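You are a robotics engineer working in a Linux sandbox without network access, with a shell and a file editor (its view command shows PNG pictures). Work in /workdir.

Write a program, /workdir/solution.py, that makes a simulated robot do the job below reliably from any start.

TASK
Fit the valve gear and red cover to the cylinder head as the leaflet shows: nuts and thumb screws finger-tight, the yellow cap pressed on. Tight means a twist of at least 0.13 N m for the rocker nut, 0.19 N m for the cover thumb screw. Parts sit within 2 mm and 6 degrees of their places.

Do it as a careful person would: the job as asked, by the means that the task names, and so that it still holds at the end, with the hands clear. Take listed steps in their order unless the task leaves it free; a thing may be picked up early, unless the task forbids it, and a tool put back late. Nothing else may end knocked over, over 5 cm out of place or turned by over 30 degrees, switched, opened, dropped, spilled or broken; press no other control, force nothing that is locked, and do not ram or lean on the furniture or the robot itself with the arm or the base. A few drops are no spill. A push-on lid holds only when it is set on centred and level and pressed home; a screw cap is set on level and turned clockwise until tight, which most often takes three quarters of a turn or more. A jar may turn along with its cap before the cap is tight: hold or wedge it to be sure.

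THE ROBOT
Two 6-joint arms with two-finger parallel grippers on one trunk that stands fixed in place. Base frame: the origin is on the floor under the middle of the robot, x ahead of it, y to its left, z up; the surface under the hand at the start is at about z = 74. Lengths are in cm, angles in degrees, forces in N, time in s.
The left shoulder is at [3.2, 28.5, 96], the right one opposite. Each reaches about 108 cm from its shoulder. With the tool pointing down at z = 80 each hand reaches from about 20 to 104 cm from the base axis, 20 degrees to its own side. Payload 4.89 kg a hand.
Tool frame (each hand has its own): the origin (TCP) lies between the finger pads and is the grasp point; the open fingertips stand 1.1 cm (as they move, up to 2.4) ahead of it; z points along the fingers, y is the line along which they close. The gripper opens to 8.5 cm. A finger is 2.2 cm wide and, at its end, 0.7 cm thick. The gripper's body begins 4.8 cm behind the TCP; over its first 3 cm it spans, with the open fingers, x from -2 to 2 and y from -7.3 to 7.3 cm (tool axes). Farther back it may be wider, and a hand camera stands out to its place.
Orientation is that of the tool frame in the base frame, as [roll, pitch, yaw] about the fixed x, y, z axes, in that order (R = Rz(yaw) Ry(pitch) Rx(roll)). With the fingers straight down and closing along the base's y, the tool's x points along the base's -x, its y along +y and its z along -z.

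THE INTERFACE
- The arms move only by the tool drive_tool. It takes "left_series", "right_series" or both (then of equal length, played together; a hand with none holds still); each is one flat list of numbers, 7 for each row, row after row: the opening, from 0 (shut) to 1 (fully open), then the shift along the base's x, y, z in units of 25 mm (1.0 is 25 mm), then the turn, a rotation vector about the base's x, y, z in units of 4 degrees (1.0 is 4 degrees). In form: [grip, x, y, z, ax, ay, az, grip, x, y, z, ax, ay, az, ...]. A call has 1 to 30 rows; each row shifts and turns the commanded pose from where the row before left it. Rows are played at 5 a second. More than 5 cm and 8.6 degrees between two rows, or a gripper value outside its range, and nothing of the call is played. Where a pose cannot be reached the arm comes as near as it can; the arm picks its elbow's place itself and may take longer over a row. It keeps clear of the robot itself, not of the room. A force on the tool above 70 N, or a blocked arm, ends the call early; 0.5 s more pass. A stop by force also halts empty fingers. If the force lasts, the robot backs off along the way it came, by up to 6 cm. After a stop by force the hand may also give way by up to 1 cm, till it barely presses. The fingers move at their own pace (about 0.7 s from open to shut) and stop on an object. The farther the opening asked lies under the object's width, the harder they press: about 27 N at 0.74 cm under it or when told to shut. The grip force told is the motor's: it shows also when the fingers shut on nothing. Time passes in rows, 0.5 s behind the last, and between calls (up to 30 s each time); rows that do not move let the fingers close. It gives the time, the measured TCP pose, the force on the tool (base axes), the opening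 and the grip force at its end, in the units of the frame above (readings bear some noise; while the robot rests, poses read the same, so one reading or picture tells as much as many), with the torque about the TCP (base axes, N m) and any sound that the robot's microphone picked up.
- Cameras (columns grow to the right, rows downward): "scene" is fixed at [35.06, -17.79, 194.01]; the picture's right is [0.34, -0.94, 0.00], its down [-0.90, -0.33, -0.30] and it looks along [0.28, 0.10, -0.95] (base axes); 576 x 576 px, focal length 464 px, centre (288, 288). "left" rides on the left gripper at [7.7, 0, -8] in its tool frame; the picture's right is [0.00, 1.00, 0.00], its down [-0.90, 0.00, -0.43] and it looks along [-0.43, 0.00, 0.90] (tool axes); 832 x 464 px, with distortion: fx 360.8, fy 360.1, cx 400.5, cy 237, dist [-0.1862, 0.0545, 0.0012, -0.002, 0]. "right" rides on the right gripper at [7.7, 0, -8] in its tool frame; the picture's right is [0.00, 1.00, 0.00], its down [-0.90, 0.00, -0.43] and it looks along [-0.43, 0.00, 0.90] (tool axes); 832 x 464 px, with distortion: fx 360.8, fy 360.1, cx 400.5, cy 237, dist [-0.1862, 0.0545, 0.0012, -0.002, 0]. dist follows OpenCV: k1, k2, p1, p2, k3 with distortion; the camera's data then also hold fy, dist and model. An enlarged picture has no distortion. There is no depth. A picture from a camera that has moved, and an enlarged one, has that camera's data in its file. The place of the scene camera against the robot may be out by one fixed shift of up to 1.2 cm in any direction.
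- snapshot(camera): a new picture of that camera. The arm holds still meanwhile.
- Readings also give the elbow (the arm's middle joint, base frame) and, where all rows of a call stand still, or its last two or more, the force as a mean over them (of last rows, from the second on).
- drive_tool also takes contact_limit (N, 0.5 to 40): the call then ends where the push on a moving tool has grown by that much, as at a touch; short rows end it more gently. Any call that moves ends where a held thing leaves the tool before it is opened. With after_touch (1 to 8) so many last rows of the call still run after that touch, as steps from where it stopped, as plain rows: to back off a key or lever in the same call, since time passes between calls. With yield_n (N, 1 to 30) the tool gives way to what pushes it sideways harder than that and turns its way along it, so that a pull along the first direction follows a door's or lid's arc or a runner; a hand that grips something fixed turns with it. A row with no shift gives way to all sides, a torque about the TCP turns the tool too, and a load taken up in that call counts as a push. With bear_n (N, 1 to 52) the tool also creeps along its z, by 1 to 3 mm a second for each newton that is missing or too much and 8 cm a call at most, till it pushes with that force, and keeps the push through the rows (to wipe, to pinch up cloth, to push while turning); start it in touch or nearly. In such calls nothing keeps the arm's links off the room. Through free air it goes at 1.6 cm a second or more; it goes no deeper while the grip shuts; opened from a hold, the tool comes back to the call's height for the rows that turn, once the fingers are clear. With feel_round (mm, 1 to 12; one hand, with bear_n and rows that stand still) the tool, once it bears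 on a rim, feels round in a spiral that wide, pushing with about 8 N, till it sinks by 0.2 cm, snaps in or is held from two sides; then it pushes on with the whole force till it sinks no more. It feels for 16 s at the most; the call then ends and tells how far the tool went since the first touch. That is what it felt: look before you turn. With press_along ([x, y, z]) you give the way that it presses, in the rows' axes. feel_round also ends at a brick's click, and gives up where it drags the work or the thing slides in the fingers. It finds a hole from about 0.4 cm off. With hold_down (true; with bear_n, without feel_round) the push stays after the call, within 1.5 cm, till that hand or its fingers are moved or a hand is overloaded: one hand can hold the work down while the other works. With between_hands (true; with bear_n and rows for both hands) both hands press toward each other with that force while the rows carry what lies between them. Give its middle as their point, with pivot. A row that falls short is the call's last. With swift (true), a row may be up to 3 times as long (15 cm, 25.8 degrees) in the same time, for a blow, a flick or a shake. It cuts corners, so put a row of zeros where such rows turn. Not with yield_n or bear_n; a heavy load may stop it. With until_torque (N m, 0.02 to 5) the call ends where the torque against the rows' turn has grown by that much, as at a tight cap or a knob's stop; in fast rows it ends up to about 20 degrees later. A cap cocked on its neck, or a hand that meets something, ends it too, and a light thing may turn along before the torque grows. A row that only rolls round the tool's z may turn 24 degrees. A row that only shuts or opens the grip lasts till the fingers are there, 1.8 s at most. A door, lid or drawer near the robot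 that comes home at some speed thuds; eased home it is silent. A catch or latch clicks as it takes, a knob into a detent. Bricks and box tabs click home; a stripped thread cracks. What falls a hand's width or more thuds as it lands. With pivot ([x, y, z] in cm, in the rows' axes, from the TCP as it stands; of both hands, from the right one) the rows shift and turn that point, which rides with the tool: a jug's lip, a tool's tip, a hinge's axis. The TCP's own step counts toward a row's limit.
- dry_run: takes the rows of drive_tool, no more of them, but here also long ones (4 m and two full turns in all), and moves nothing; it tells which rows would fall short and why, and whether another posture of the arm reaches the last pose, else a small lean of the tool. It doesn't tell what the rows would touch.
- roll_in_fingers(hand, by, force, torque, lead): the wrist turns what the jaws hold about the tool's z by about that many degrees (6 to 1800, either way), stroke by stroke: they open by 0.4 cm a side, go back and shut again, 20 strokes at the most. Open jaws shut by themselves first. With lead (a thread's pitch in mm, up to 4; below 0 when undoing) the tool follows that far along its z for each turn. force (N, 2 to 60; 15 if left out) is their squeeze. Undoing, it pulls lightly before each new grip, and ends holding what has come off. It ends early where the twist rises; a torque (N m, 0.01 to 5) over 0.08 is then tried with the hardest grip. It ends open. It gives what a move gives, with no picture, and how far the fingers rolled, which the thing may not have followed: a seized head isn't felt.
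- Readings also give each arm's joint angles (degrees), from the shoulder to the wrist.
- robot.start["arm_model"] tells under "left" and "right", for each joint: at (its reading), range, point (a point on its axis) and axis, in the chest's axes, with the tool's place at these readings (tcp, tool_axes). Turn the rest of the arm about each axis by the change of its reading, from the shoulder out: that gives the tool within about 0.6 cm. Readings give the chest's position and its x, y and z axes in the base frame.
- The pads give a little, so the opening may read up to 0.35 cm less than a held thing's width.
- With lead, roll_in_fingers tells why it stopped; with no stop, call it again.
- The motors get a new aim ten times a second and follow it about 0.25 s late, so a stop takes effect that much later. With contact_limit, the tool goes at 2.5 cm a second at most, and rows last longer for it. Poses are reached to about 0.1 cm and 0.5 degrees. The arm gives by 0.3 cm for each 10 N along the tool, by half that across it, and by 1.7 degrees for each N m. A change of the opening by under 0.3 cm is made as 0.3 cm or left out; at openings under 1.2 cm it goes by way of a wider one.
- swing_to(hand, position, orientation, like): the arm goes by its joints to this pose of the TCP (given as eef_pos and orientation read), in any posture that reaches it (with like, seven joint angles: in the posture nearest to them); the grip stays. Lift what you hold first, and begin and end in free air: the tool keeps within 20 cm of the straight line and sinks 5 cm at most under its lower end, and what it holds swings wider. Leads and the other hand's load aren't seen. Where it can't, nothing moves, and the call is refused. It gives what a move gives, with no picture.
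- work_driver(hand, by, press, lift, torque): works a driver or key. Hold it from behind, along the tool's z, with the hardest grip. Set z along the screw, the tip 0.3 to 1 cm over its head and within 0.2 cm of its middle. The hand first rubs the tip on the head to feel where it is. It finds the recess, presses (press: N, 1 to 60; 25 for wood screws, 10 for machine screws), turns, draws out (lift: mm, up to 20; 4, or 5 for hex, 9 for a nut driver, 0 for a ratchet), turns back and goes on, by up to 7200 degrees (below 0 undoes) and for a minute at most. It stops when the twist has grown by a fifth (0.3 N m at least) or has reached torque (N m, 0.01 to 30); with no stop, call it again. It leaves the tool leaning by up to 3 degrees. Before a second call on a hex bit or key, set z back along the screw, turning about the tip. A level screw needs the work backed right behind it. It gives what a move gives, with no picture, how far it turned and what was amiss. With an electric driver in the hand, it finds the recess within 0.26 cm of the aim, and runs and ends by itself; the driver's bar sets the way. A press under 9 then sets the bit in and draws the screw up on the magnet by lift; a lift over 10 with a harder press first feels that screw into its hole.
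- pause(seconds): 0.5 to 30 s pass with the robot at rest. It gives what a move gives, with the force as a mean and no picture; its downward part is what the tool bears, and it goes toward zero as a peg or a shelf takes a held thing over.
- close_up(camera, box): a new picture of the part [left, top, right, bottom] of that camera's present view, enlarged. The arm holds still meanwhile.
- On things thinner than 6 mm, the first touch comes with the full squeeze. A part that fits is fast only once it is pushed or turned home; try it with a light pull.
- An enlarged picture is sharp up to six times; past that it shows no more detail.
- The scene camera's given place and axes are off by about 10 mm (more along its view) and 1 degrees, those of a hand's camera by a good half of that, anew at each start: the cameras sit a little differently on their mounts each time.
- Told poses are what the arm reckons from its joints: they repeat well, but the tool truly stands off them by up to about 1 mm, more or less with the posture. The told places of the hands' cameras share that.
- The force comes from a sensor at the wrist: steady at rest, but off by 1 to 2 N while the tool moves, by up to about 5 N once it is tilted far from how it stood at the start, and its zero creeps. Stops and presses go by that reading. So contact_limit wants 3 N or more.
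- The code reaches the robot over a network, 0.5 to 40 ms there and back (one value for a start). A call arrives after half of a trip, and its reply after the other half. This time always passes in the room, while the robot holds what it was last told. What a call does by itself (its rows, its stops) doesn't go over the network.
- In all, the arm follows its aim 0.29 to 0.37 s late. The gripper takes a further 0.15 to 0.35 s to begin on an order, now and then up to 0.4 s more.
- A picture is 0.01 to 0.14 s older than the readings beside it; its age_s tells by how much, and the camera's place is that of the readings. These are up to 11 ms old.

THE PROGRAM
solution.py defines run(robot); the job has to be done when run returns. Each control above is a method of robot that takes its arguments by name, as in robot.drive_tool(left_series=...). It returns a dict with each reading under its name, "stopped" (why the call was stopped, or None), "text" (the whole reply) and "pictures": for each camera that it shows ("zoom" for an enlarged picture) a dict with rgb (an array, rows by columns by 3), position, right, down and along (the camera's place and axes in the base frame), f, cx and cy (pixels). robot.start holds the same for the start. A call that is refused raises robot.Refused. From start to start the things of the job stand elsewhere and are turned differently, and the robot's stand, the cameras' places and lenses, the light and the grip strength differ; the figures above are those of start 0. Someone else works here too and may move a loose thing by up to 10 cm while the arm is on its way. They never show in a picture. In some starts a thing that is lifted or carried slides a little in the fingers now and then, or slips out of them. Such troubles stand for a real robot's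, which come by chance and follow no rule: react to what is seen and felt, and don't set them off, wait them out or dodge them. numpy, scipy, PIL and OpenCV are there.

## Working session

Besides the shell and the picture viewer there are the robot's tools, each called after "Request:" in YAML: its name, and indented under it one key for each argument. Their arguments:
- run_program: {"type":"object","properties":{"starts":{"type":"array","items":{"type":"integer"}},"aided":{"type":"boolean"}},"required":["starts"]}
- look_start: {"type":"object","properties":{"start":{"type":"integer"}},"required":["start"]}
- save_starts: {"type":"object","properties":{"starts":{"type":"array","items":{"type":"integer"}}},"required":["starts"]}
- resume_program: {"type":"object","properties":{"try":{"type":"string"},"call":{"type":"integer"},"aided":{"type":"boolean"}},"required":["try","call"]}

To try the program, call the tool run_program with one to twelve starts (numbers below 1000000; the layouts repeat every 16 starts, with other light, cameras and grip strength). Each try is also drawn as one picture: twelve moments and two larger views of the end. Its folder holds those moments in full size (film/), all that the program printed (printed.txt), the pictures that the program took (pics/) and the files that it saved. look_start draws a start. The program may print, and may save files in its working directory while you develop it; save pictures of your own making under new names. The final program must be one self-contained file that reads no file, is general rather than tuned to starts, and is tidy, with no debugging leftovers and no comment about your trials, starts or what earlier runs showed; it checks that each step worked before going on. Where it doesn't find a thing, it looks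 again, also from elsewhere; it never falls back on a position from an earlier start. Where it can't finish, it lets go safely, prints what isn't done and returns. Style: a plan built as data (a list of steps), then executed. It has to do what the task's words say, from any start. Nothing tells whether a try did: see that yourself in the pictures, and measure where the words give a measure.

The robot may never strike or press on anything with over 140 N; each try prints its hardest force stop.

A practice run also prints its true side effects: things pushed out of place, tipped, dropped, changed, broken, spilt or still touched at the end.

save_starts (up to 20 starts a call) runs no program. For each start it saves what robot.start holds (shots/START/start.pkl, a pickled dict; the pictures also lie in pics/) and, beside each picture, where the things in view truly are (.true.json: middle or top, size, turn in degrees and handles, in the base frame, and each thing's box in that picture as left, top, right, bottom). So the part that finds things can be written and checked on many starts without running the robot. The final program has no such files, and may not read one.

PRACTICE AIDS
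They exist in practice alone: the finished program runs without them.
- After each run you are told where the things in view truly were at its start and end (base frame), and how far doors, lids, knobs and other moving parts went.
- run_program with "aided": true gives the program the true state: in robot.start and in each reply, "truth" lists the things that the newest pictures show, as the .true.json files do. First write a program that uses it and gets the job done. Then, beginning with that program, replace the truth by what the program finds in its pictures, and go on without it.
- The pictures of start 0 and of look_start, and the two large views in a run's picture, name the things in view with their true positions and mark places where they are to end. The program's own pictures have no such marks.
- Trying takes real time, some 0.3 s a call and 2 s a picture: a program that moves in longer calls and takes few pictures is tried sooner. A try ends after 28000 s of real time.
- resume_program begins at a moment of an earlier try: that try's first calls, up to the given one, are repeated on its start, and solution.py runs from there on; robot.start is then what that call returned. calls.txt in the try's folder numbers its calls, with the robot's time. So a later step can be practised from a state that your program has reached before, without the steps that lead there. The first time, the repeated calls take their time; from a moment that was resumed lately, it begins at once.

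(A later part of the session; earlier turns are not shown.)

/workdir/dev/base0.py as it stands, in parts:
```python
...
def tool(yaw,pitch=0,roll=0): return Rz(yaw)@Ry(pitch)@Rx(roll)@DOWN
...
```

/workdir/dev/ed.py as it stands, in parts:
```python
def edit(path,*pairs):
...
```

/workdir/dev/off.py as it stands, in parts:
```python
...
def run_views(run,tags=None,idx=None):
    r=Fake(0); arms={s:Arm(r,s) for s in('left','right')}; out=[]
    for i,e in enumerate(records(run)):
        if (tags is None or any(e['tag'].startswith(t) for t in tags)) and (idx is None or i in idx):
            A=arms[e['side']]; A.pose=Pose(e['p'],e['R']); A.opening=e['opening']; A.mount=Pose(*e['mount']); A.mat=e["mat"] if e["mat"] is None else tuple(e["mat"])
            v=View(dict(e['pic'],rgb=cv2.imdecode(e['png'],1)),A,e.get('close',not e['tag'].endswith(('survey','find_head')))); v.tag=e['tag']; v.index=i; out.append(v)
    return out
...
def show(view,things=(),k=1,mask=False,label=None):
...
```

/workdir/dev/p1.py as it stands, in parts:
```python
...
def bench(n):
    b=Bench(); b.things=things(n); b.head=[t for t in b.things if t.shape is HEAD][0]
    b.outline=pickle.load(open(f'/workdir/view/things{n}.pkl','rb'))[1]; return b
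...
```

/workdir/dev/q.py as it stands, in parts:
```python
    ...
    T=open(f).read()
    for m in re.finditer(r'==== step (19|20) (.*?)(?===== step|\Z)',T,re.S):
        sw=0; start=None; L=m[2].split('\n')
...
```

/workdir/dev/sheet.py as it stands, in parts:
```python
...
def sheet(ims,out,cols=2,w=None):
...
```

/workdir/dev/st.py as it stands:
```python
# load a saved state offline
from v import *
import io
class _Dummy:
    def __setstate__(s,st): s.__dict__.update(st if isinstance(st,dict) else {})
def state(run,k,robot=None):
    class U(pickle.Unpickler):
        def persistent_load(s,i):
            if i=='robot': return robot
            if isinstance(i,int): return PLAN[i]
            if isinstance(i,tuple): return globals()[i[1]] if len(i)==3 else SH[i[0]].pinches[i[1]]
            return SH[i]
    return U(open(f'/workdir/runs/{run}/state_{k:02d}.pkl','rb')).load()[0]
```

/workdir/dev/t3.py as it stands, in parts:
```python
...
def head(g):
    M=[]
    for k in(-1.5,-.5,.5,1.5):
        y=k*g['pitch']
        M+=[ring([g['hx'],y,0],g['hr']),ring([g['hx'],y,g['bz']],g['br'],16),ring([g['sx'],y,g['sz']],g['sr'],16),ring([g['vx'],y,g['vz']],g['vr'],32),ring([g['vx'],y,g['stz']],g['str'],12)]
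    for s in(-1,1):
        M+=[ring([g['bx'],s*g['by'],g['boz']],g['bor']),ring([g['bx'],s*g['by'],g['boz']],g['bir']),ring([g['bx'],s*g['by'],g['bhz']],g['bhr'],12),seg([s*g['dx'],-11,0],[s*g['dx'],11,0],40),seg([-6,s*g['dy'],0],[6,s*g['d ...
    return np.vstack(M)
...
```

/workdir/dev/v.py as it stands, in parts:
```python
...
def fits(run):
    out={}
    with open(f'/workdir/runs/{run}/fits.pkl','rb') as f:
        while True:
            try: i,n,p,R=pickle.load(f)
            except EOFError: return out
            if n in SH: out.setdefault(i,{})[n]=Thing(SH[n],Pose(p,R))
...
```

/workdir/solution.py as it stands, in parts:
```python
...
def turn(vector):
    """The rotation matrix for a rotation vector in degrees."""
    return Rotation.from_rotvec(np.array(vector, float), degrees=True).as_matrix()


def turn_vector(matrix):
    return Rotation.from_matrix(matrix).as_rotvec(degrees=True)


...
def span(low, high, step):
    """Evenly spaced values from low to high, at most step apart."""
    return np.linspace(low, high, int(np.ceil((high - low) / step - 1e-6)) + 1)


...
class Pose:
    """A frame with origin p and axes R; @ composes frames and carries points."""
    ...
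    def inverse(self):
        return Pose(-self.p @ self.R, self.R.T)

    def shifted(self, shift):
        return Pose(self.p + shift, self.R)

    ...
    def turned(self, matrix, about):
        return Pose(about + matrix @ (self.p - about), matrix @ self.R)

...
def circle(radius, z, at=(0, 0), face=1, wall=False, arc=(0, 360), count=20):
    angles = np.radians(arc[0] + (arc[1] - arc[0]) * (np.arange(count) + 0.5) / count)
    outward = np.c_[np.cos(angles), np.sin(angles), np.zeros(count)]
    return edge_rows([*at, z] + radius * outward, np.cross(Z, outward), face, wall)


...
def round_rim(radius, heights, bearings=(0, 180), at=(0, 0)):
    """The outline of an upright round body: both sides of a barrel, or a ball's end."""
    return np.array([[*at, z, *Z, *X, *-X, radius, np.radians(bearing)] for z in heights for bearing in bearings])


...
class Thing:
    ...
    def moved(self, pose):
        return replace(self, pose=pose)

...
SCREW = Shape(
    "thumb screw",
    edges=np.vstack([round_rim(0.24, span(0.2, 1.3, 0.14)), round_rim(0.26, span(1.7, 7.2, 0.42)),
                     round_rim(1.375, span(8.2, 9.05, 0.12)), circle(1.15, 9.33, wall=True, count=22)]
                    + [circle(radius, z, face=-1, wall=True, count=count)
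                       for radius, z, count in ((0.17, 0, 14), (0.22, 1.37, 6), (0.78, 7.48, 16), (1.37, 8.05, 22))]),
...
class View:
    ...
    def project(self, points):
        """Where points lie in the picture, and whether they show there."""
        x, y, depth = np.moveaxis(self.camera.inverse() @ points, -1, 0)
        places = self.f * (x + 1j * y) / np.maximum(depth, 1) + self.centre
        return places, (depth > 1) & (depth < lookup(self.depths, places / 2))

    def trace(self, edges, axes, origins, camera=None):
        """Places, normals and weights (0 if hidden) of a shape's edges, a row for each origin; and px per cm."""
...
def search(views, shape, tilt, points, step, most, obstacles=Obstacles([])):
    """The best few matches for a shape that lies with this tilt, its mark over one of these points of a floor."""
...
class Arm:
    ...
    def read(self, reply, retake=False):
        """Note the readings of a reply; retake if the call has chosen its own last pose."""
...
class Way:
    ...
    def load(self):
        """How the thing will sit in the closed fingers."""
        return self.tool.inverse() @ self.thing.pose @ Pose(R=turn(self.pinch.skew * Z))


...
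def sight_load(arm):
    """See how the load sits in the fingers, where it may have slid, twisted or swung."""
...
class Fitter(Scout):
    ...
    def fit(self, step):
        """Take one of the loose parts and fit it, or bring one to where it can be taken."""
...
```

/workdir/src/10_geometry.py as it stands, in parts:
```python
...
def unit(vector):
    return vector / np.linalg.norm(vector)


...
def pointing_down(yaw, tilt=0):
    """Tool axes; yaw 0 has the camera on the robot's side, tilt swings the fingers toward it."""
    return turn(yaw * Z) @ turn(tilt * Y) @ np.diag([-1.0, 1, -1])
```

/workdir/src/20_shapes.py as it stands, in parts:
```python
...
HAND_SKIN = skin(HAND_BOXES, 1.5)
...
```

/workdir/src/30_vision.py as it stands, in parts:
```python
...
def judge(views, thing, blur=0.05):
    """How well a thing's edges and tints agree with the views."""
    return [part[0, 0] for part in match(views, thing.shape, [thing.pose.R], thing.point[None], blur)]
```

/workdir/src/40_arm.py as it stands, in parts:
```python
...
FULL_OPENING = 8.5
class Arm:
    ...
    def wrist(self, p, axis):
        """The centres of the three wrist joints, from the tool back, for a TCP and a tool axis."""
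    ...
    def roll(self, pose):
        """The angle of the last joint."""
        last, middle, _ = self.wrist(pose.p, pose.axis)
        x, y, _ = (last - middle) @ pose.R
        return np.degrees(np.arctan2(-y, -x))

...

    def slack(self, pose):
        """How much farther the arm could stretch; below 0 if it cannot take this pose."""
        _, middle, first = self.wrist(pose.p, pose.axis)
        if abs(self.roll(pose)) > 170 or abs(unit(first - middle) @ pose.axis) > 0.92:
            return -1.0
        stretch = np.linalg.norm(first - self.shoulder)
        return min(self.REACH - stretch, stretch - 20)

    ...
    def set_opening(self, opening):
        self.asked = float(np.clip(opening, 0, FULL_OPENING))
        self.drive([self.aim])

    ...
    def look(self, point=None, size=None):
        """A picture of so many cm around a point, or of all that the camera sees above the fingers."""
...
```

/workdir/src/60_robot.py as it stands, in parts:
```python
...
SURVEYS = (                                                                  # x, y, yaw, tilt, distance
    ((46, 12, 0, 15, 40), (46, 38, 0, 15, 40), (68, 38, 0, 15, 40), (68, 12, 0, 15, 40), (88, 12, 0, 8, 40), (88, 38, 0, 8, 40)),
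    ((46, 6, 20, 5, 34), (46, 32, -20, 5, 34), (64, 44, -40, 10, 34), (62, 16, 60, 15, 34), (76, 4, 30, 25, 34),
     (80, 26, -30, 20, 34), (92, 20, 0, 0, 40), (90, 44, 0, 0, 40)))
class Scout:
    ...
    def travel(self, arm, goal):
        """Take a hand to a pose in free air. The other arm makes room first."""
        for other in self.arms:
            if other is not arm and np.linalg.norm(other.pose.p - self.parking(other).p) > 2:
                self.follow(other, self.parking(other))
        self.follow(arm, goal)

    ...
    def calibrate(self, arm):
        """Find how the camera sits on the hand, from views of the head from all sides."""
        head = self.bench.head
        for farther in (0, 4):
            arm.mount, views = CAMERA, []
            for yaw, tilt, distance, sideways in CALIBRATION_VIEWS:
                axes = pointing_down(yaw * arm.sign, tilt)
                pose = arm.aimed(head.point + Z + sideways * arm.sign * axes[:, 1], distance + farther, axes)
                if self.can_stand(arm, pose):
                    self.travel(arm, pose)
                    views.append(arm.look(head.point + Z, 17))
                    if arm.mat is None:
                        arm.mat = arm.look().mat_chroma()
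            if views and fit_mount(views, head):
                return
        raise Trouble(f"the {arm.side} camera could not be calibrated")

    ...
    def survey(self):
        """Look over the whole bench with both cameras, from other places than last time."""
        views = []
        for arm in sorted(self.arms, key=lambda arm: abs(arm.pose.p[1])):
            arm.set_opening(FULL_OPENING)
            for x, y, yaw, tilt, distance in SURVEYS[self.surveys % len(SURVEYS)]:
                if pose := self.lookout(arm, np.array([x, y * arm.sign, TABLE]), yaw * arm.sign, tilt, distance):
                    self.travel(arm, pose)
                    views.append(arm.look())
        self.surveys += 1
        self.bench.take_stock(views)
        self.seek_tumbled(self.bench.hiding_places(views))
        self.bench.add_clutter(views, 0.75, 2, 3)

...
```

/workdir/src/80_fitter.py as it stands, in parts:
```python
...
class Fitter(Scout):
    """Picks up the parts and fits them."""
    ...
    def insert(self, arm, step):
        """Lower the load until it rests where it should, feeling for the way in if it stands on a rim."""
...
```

```bash
cd /workdir/dev && export OMP_NUM_THREADS=1 OPENBLAS_NUM_THREADS=1 && grep -A9 '^SCREW = ' ../runs/023_start50/solution.py; grep -A18 '^def sight_load' ../runs/023_start50/solution.py;  grep -A16 'def sight_load' ../runs/023_start50/solution.py; cat v.py; cat sl.py
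```

```text
SCREW = Shape(
    "thumb screw",
    edges=np.vstack([round_rim(0.26, span(0.4, 7.2, 0.22)), round_rim(1.375, span(8.2, 9.05, 0.14)),
                     circle(1.15, 9.33, wall=True, count=22)]
                    + [circle(radius, z, face=-1, wall=True, count=count)
                       for radius, z, count in ((0.17, 0, 14), (0.22, 1.37, 6), (0.78, 7.48, 16), (1.37, 8.05, 22))]),
    solids=[drum(1.4, (7.5, 9.35))] + [drum(0.3, (1.9 * k, 1.9 * k + 1.9)) for k in range(4)],
    tints={DARK: circle(0.6, 8.7, count=8)[:, :3], MAT: grid([0], (-1, 1), span(-0.5, 5.5, 1))},
    mark=8.7, symmetry=0, fair=0.58,
    pinches=(Pinch(8.7, 2.7, 1.2), Pinch(5.9, 0.55, 0.7), Pinch(8.42, 1.85, 1.2, (Z, -Z), past=-0.4)),
def sight_load(arm):
    """See how the load sits in the fingers, where it may have slid, twisted or swung."""
    held, view = arm.held, arm.look_at(arm.held, 1.0)
    shape, (across, closing, along) = ROD_TIP if held.shape is PUSHROD else held.shape, arm.pose.R.T
    slender, angles = shape in (ROD_TIP, SCREW), yaw_step(shape, 0.1) * np.arange(-12, 13)
    turns = [turn(twist * along + swing * closing) @ held.pose.R
             for twist in (angles if shape in (ROCKER, COVER, SCREW) else [0]) for swing in (angles if slender else [0])]
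    slides = np.zeros(1) if shape is ROD_TIP else span(-0.6, 0.6, 0.1)
    spots, long_axis = held.point + slides[:, None] * across, 2 if slender else 1
    sweeps = shape.radius * np.linalg.norm([(axes - held.pose.R)[:, long_axis] for axes in turns], axis=1)
    scores = match([view], shape, turns, spots, 0.04 if shape is ROD_TIP else 0.08)[0]
    k, j = np.unravel_index(np.argmax(scores - 0.15 * np.sqrt(np.hypot(sweeps[:, None], slides))), scores.shape)
    seen = Thing(shape, Pose(spots[j] - shape.mark * turns[k][:, 2], turns[k]))
    spread = (0.1, 0.1, 0.02, *[2 if slender else 0.7] * 3)
    seen = refine([view], seen, spread, (0.15, 0.1, 0.06), turn_onto(Z, unit(seen.point - view.camera.p)))
    arm.load = held.moved(arm.pose.inverse() @ seen.pose)


class Fitter(Scout):
--
def sight_load(arm):
    a=arm.load; _sl(arm); b=arm.load; d=np.abs(a.corners-b.corners).max()
    _trace('    load',b.point,'shift',b.point-a.point,'turn',turn_vector(b.pose.R@a.pose.R.T).round(1))
    if d>.25: print('  slide',a.shape.name,NV[0]-1,b.point-a.point,turn_vector(b.pose.R@a.pose.R.T).round(1))
class _Proxy:
    def __init__(s,robot): s._r=robot; s.start=robot.start; s.Refused=robot.Refused
    def __getattr__(s,name):
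        def call(**k):
            NC[0]+=1
            r=getattr(s._r,name)(**k)
            if r.get('truth'): TRUTH[0]=r['truth']
            if name not in('close_up','snapshot'):
                side=k.get('hand') or ('left' if 'left_series' in k else 'right')
                rows=np.reshape(k.get(side+'_series',np.zeros(7)),(-1,7))
                _trace(NC[0],name[:5],side[0],len(rows),np.round(rows[:,1:4].sum(0)*2.5,2),{a:b for a,b in k.items() if 'series' not in a and a!='hand'} or '',
                    '->',r[side+'_eef_pos'],r[side+'_orientation'],'F',r[side+'_wrist_force'],'M',r[side+'_moment'],'w',r[side+'_grip_width'],(r['stopped'] or '')[:60],
                    *[l for l in r['text'].split('\n') if ':' in l and not l.startswith(('left','right','chest','time','stopped'))],'t',r['time_s'])
            return r
        return call
def sight_load(arm):
    """See how the load sits in the fingers, where it may have slid, twisted or swung."""
    held, view = arm.held, arm.look_at(arm.held, 1.0)
    shape, (across, closing, along) = ROD_TIP if held.shape is PUSHROD else held.shape, arm.pose.R.T
    slender, angles = shape in (ROD_TIP, SCREW), yaw_step(shape, 0.1) * np.arange(-12, 13)
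    turns = [turn(twist * along + swing * closing) @ held.pose.R
             for twist in (angles if shape in (ROCKER, COVER, SCREW) else [0]) for swing in (angles if slender else [0])]
    slides = np.zeros(1) if shape is ROD_TIP else span(-0.6, 0.6, 0.1)
    spots, long_axis = held.point + slides[:, None] * across, 2 if slender else 1
    sweeps = shape.radius * np.linalg.norm([(axes - held.pose.R)[:, long_axis] for axes in turns], axis=1)
    scores = match([view], shape, turns, spots, 0.04 if shape is ROD_TIP else 0.08)[0]
    k, j = np.unravel_index(np.argmax(scores - 0.15 * np.sqrt(np.hypot(sweeps[:, None], slides))), scores.shape)
    seen = Thing(shape, Pose(spots[j] - shape.mark * turns[k][:, 2], turns[k]))
    spread = (0.1, 0.1, 0.02, *[2 if slender else 0.7] * 3)
    seen = refine([view], seen, spread, (0.15, 0.1, 0.06), turn_onto(Z, unit(seen.point - view.camera.p)))
    arm.load = held.moved(arm.pose.inverse() @ seen.pose)

--
def sight_load(arm):
    a=arm.load; _sl(arm); b=arm.load; d=np.abs(a.corners-b.corners).max()
    _trace('    load',b.point,'shift',b.point-a.point,'turn',turn_vector(b.pose.R@a.pose.R.T).round(1))
    if d>.25: print('  slide',a.shape.name,NV[0]-1,b.point-a.point,turn_vector(b.pose.R@a.pose.R.T).round(1))
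class _Proxy:
    def __init__(s,robot): s._r=robot; s.start=robot.start; s.Refused=robot.Refused
    def __getattr__(s,name):
        def call(**k):
            NC[0]+=1
            r=getattr(s._r,name)(**k)
            if r.get('truth'): TRUTH[0]=r['truth']
            if name not in('close_up','snapshot'):
                side=k.get('hand') or ('left' if 'left_series' in k else 'right')
                rows=np.reshape(k.get(side+'_series',np.zeros(7)),(-1,7))
                _trace(NC[0],name[:5],side[0],len(rows),np.round(rows[:,1:4].sum(0)*2.5,2),{a:b for a,b in k.items() if 'series' not in a and a!='hand'} or '',
                    '->',r[side+'_eef_pos'],r[side+'_orientation'],'F',r[side+'_wrist_force'],'M',r[side+'_moment'],'w',r[side+'_grip_width'],(r['stopped'] or '')[:60],
                    *[l for l in r['text'].split('\n') if ':' in l and not l.startswith(('left','right','chest','time','stopped'))],'t',r['time_s'])
# v.py RUN idx... : sheet of views with the last fits drawn
from off import *
SH={s.name:s for s in (HEAD,LEAFLET,BLOCK,PUSHROD,ROCKER,COLLAR,NUT,COVER,SCREW,CAP)}
def fits(run):
    out={}
    with open(f'/workdir/runs/{run}/fits.pkl','rb') as f:
        while True:
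            try: i,n,p,R=pickle.load(f)
            except EOFError: return out
            if n in SH: out.setdefault(i,{})[n]=Thing(SH[n],Pose(p,R))
def full(run): return run if os.path.isdir(f'/workdir/runs/{run}') else os.path.basename(glob.glob(f'/workdir/runs/{run}*')[0])
if __name__=='__main__':
    run=full(sys.argv[1]); idx=[]
    for a in sys.argv[2:]:
        if a[0].isdigit(): idx+=list(range(int(a.split('-')[0]),int(a.split('-')[-1])+1))
    F=fits(run); ims=[]
    for v in run_views(run,idx=idx):
        im=show(v,[] if 'raw' in sys.argv else F.get(v.index,{}).values(),mask='mask' in sys.argv)
        if 'crop' in sys.argv:
            h,w=im.shape[:2]; im=np.ascontiguousarray(im[:,(w-h)//2:(w+h)//2]); cv2.putText(im,f'{v.index} {v.tag}',(5,h-10),0,.8,(0,255,255),2)
        ims.append(im)
    cols=next((int(a[1:]) for a in sys.argv if a[0]=='c' and a[1:].isdigit()),3)
    sheet(ims,'/workdir/view/a.png',cols)
# sl.py N:view ... : redo sight_load; old fit red, new green
from st import *
import re
def redo(n,i,pre='023'):
    run=f'{pre}_start{n}'; F=fits(run); T=open(f'/workdir/runs/{run}/trace.txt').read()
    old={int(m[1]):(np.array(m[2].split(),float),np.array(m[3].split(),float)) for m in re.finditer(r'view (\d+) sight_load\n(?:    fit[^\n]*\n)*    load \[[^\]]*\] shift \[([^\]]*)\] turn \[([^\]]*)\]',T)}
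    v=run_views(run,idx=[i])[0]; t=next(iter(F[i].values()))
    arm=copy(v.arm); arm.pose=Pose(v.tool.p,v.tool.R); L=t.moved(arm.pose.inverse()@t.pose)
    s,w=old[i]; prior=L.moved(L.pose.turned(turn(-w),L.point).shifted(-s))
    arm.load=prior; arm.look_at=lambda *a:v; P=arm.held
    sight_load(arm); return v,P,t,arm.held
if __name__=='__main__':
    ims=[]
    for a in sys.argv[1:]:
        v,P,t,h=redo(*map(int,a.split(':')))
        im=show(v,[h],mask=True); u,_,w,_=v.trace(t.shape.edges,t.pose.R,t.pose.p[None])
        for q in u[w>0]: cv2.circle(im,(int(q.real),int(q.imag)),1,(0,0,255),-1)
        H,W=im.shape[:2]; im=np.ascontiguousarray(im[:,(W-H)//2-40:(W+H)//2+40]); cv2.putText(im,a,(5,H-10),0,.8,(0,255,255),2); ims.append(im)
        print(a,'prior %.2f old %.2f new %.2f'%tuple(judge([v],x,.08)[0] for x in (P,t,h)),'foot',(h.pose.p-t.pose.p))
    sheet(ims,'/workdir/view/a.png',3)
```

```bash
cd /workdir/dev && export OMP_NUM_THREADS=1 OPENBLAS_NUM_THREADS=1 && cat > sw.py <<'E'
from st import *
import re
import solution as S_
cases=[]
for f in sorted(glob.glob('/workdir/runs/02[68]*/trace.txt')):
    run=f.split('/')[3]; T=open(f).read(); F=None
    for m in re.finditer(r'==== step (19|20) (.*?)(?===== step|\Z)',T,re.S):
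        g=re.search(r'view (\d+) sight_load\n(?:    fit[^\n]*\n)*    load \[[^\]]*\] shift \[([^\]]*)\] turn \[([^\]]*)\]',m[2])
        if g:
            F=F or fits(run); i=int(g[1]); v=run_views(run,idx=[i])[0]; t=next(iter(F[i].values()))
            arm=copy(v.arm); arm.pose=Pose(v.tool.p,v.tool.R); L=t.moved(arm.pose.inverse()@t.pose)
            s,w=np.array(g[2].split(),float),np.array(g[3].split(),float)
            cases.append((run,i,v,arm,L.moved(L.pose.turned(turn(-w),L.point).shifted(-s))))
def redo(edges):
    SCREW.edges=edges; out=[]
    for run,i,v,arm,prior in cases:
        arm.load=prior; arm.look_at=lambda *a:v; sight_load(arm); out.append(turn_vector(arm.load.pose.R@prior.pose.R.T)[1])
    return np.array(out)
def model(rt=.24,rs=.26,z0=0,r0=.17,rk=1.375):
    return np.vstack([round_rim(rt, span(0.2, 1.3, 0.14)), round_rim(rs, span(1.7, 7.2, 0.42)),
                     round_rim(rk, span(8.2, 9.05, 0.12)), circle(1.15, 9.33, wall=True, count=22)]
                    + [circle(radius, z, face=-1, wall=True, count=count)
                       for radius, z, count in ((r0, z0, 14), (0.22, 1.37, 6), (0.78, 7.48, 16), (1.37, 8.05, 22))])
if __name__=='__main__':
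    np.set_printoptions(precision=1,suppress=True,linewidth=220)
    print([c[0][9:]+':%d'%c[1] for c in cases])
    for k in ({},dict(rt=.26),dict(rt=.22),dict(rs=.25),dict(z0=.04),dict(z0=-.04),dict(z0=-.08)):
        o=redo(model(**k)); print(k,o,np.median(o))
    SCREW.edges=model(); ims=[]
    for run,i,v,arm,prior in [cases[k] for k in(0,2,4,7,9,11,12,13,18)]:
        arm.load=prior; t=arm.held; im=show(v,[t],mask=False); u=v.project(t.pose@np.array([[0,0,.8],[0,0,8.2]]))[0]
        ims.append(np.vstack([cv2.resize(cv2.getRectSubPix(im,(w,w//2+20),(q.real,q.imag)),(600,340)) for q,w in zip(u,(130,240))]))
    sheet(ims,'/workdir/view/a.png',5)
E
python sw.py
```

```text
['70:201', '70:229', '73:258', '74:269', '77:226', '77:233', '100:152', '100:159', '102:157', '102:164', '103:157', '103:164', '104:164', '104:171', '105:179', '105:186', '106:152', '106:183', '107:302', '107:309', '109:181', '109:188']
{} [-0.9 -0.9 -1.6  4.  -1.6 -1.9 -1.5 -2.2 -1.6 -1.4 -0.3 -3.4 -0.9 -1.  -0.9 -5.3 -1.2 -0.9 -1.4 -5.7 -0.  -2. ] -1.3734613022501572
{'rt': 0.26} [-0.9 -1.8 -1.5  3.7 -1.6 -1.8 -1.4 -2.4 -1.4 -2.7 -0.1 -3.4 -0.9 -1.1 -0.8 -5.1 -1.2 -0.9 -1.4 -5.8 -0.  -2. ] -1.4165437287129496
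{'rt': 0.22} [-0.9 -0.8 -1.6  4.  -1.6 -2.  -1.4 -2.2 -1.7 -1.4 -2.4 -3.  -0.9 -1.1 -0.9 -5.1 -1.2 -1.  -1.4 -5.8 -0.2 -2.1] -1.4189489428405815
{'rs': 0.25} [-0.9 -0.8 -1.6  4.  -1.6 -2.  -1.5 -2.2 -1.6 -1.3 -0.3 -3.4 -0.9 -1.  -0.8 -5.3 -1.1 -0.9 -1.4 -6.3 -0.  -2. ] -1.3762045147911572
{'z0': 0.04} [-0.7 -1.7 -1.4  4.5 -1.5 -1.9 -1.3 -2.3 -1.4 -1.6 -1.3 -3.7 -0.7 -1.  -0.8 -5.  -1.1 -0.8 -1.2 -6.  -1.4 -2.1] -1.3919615965551173
{'z0': -0.04} [-0.9 -0.3 -1.7  3.2 -1.4 -1.7 -1.3 -2.2 -0.3 -0.7 -2.6 -3.7 -1.1 -0.9 -0.3 -5.6 -0.1 -0.9 -1.5 -5.9 -0.  -1.7] -1.1956512730413023
{'z0': -0.08} [-0.8 -0.2 -0.5  2.9 -0.5 -1.5 -0.3 -2.9 -0.3 -1.  -2.7 -4.  -0.5 -0.8 -0.1 -5.9 -0.2 -0.7 -1.4 -6.1 -0.  -1.3] -0.7629929510771407
```

View /workdir/view/a.png

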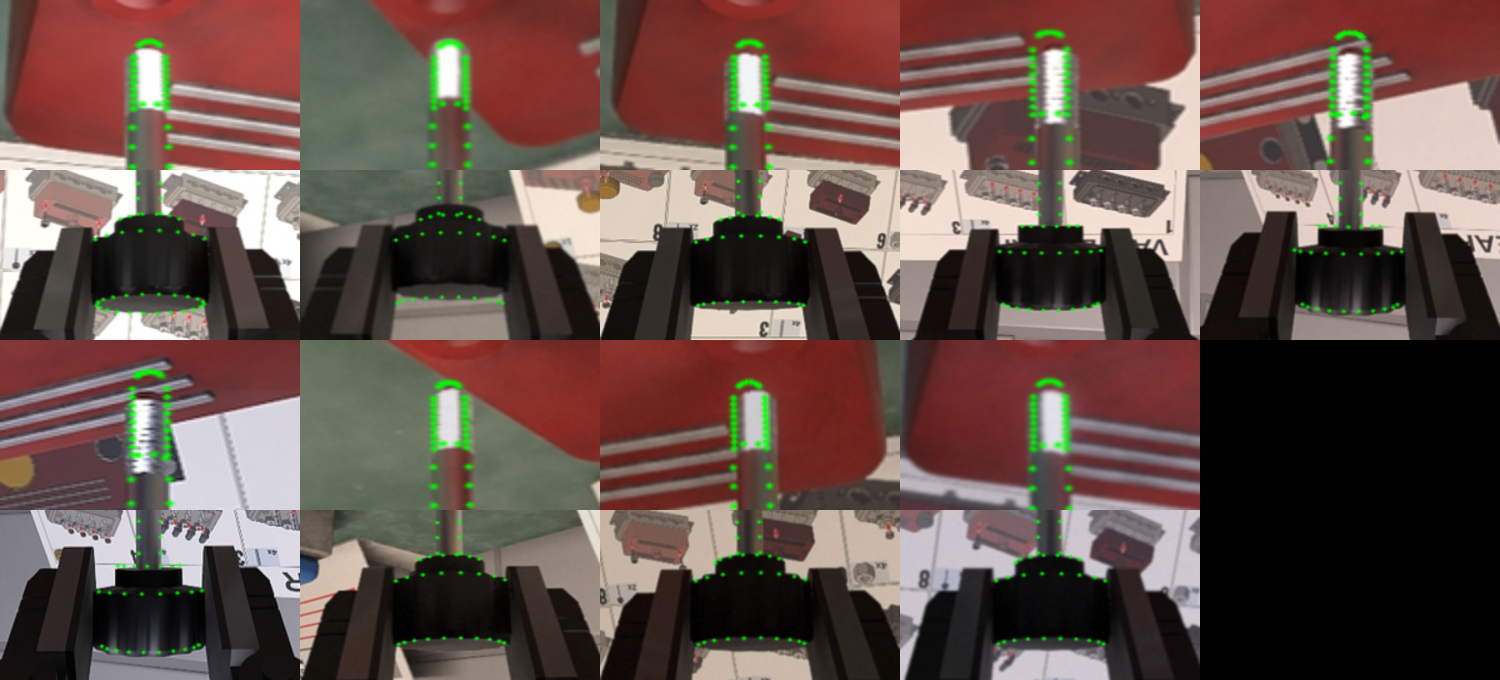

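```bash
cd /workdir/dev && export OMP_NUM_THREADS=1 OPENBLAS_NUM_THREADS=1 && cat > q.py <<'E'
from sw import *
np.set_printoptions(precision=1,suppress=True,linewidth=220)
def model2(z0,r0=.24,z1=1.37,r1=.22,n0=14,n1=6):
    return np.vstack([round_rim(.24, span(0.2, 1.3, 0.14)), round_rim(.26, span(1.7, 7.2, 0.42)),
                     round_rim(1.375, span(8.2, 9.05, 0.12)), circle(1.15, 9.33, wall=True, count=22)]
                    + [circle(radius, z, face=-1, wall=True, count=count)
                       for radius, z, count in ((r0, z0, n0), (r1, z1, n1), (0.78, 7.48, 16), (1.37, 8.05, 22))])
for k in (dict(z0=.08),dict(z0=.11),dict(z0=.14),dict(z0=.11,z1=1.42),dict(z0=.14,z1=1.45),dict(z0=.17,z1=1.45)):
    o=redo(model2(**k)); print(k,o,np.median(o))
E
python q.py
```

```text
{'z0': 0.08} [-0.9 -1.9 -1.6  4.9 -1.6 -2.  -1.4 -2.3 -1.6 -1.  -1.3 -3.7 -0.8 -1.  -0.9 -4.6 -1.2 -0.9 -1.4 -6.3 -1.5 -2.1] -1.447903480454369
{'z0': 0.11} [-0.7 -1.7 -1.4  5.  -1.5 -1.9 -1.3 -2.2 -1.4 -1.6 -1.  -3.6 -0.7 -1.  -0.8 -4.4 -1.1 -0.9 -1.2 -3.5 -1.5 -2. ] -1.3941664050546552
{'z0': 0.14} [-0.5 -1.5 -1.2  5.1 -1.3 -1.7 -1.2 -2.1 -1.2 -1.4 -0.8 -2.8 -0.5 -0.8 -0.7 -4.3 -0.9 -0.7 -1.   0.3 -1.3 -1.8] -1.171778384697579
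{'z0': 0.11, 'z1': 1.42} [-0.7 -1.4 -1.3  5.  -1.2 -1.7 -1.2 -2.  -1.3 -1.4 -1.  -3.6 -0.7 -0.7 -0.7 -4.4 -0.8 -1.2 -1.1 -6.1 -1.  -1.8] -1.1872212309500436
{'z0': 0.14, 'z1': 1.45} [-0.5 -1.3 -1.2  5.1 -1.1 -1.4 -0.9 -1.8 -1.1 -1.3 -1.7 -2.8 -0.5 -0.5 -0.6 -3.9 -0.7 -1.  -1.  -5.9 -0.8 -1.6] -1.0774413815868427
{'z0': 0.17, 'z1': 1.45} [-0.3 -1.3 -1.   4.6 -1.  -1.4 -0.8 -1.7 -1.  -1.1 -1.4 -2.6 -0.3 -0.6 -0.4 -3.7 -0.7 -0.9 -0.8 -5.1 -0.9 -1.4] -1.0180449218273147
```

```bash
cd /workdir && cp -r src src_bak_028 && cat dev/ed.py && python - <<'E'
import sys; sys.path.insert(0,'dev')
from ed import edit
edit('src/40_arm.py',
('''    def slack(self, pose):
        """How much farther the arm could stretch; below 0 if it cannot take this pose."""
        _, middle, first = self.wrist(pose.p, pose.axis)
        if abs(self.roll(pose)) > 170 or abs(unit(first - middle) @ pose.axis) > 0.92:
            return -1.0
''','''    def folded(self, pose, first):
        """Whether the hand comes close to the forearm. The arm would swing into another posture there."""
        reach = first - self.shoulder
        bend = np.sqrt(max(0, self.REACH ** 2 - reach @ reach)) * unit(Z - unit(reach) * unit(reach)[2])
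        forearm, offsets = (bend - reach) / 2, pose @ HAND_SKIN - first
        shares = np.clip(offsets @ forearm / (forearm @ forearm), 0, 1)
        return np.linalg.norm(offsets - shares[:, None] * forearm, axis=1).min() < 8

    def slack(self, pose):
        """How much farther the arm could stretch; below 0 if it cannot or should not take this pose."""
        _, middle, first = self.wrist(pose.p, pose.axis)
        if abs(self.roll(pose)) > 170 or not -0.92 < unit(first - middle) @ pose.axis < 0.76 or self.folded(pose, first):
            return -1.0
'''))
edit('src/60_robot.py',
('''            arm.set_opening(FULL_OPENING)
            for x, y, yaw, tilt, distance in SURVEYS''','''            for x, y, yaw, tilt, distance in SURVEYS'''),
('''                    self.travel(arm, pose)
                    views.append(arm.look())
        self.surveys''','''                    self.travel(arm, pose)
                    if arm.asked < FULL_OPENING:
                        arm.set_opening(FULL_OPENING)
                    views.append(arm.look())
        self.surveys'''))
E
cat > dev/rodlook.py <<'E'

_lu=Fitter.line_up
def _line_up(self,arm,step):
    keep=arm.load
    for x,y,h,tilt,yaw in ((-12,4.8,2,0,0),(-9,4.8,3.6,0,0),(-6.8,4.8,5,0,0),(-5.8,4.8,5,0,0),(-5.8,4.8,3.6,0,0),(-5.8,4.8,2.5,0,0),(-4.8,4.8,5,0,0),(-4.4,4.8,2.5,12,0),(-2.8,4.8,1.8,0,0),(-5.8,4.8,3.6,0,160),(-9,4.8,3.6,0,160)):
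        R=pointing_down(yaw,tilt); tip=self.bench.head.pose@np.array([x,y,h])
        tool=Pose(tip-R@keep.pose.p,R)
        if arm.slack(tool)<1: continue
        self.travel(arm,tool); sight_load(arm)
        print((x,h,tilt,yaw),'v%d sw %.1f e %.2f'%(NV[0]-1,turn_vector(arm.load.pose.R@keep.pose.R.T)[1],_last[0]),end=' | '); arm.load=keep
    raise _Done
Fitter.line_up=_line_up
_last=[0]; _rf2=refine
def refine(views,thing,*a,**k):
    out=_rf2(views,thing,*a,**k); _last[0]=judge(views,out,.04)[0]; return out
E
./mk.sh dev/dbg.py dev/rodlook.py
```

```text
def edit(path,*pairs):
    path='/workdir/'+path; s=open(path).read()
    for a,b in pairs:
        if isinstance(a,tuple):
            i=s.index(a[0]); j=s.index(a[1],i) if a[1] else len(s); s=s[:i]+b+s[j:]
        else:
            assert s.count(a)==1,(path,a,s.count(a)); s=s.replace(a,b)
    open(path,'w').write(s)
ok
```

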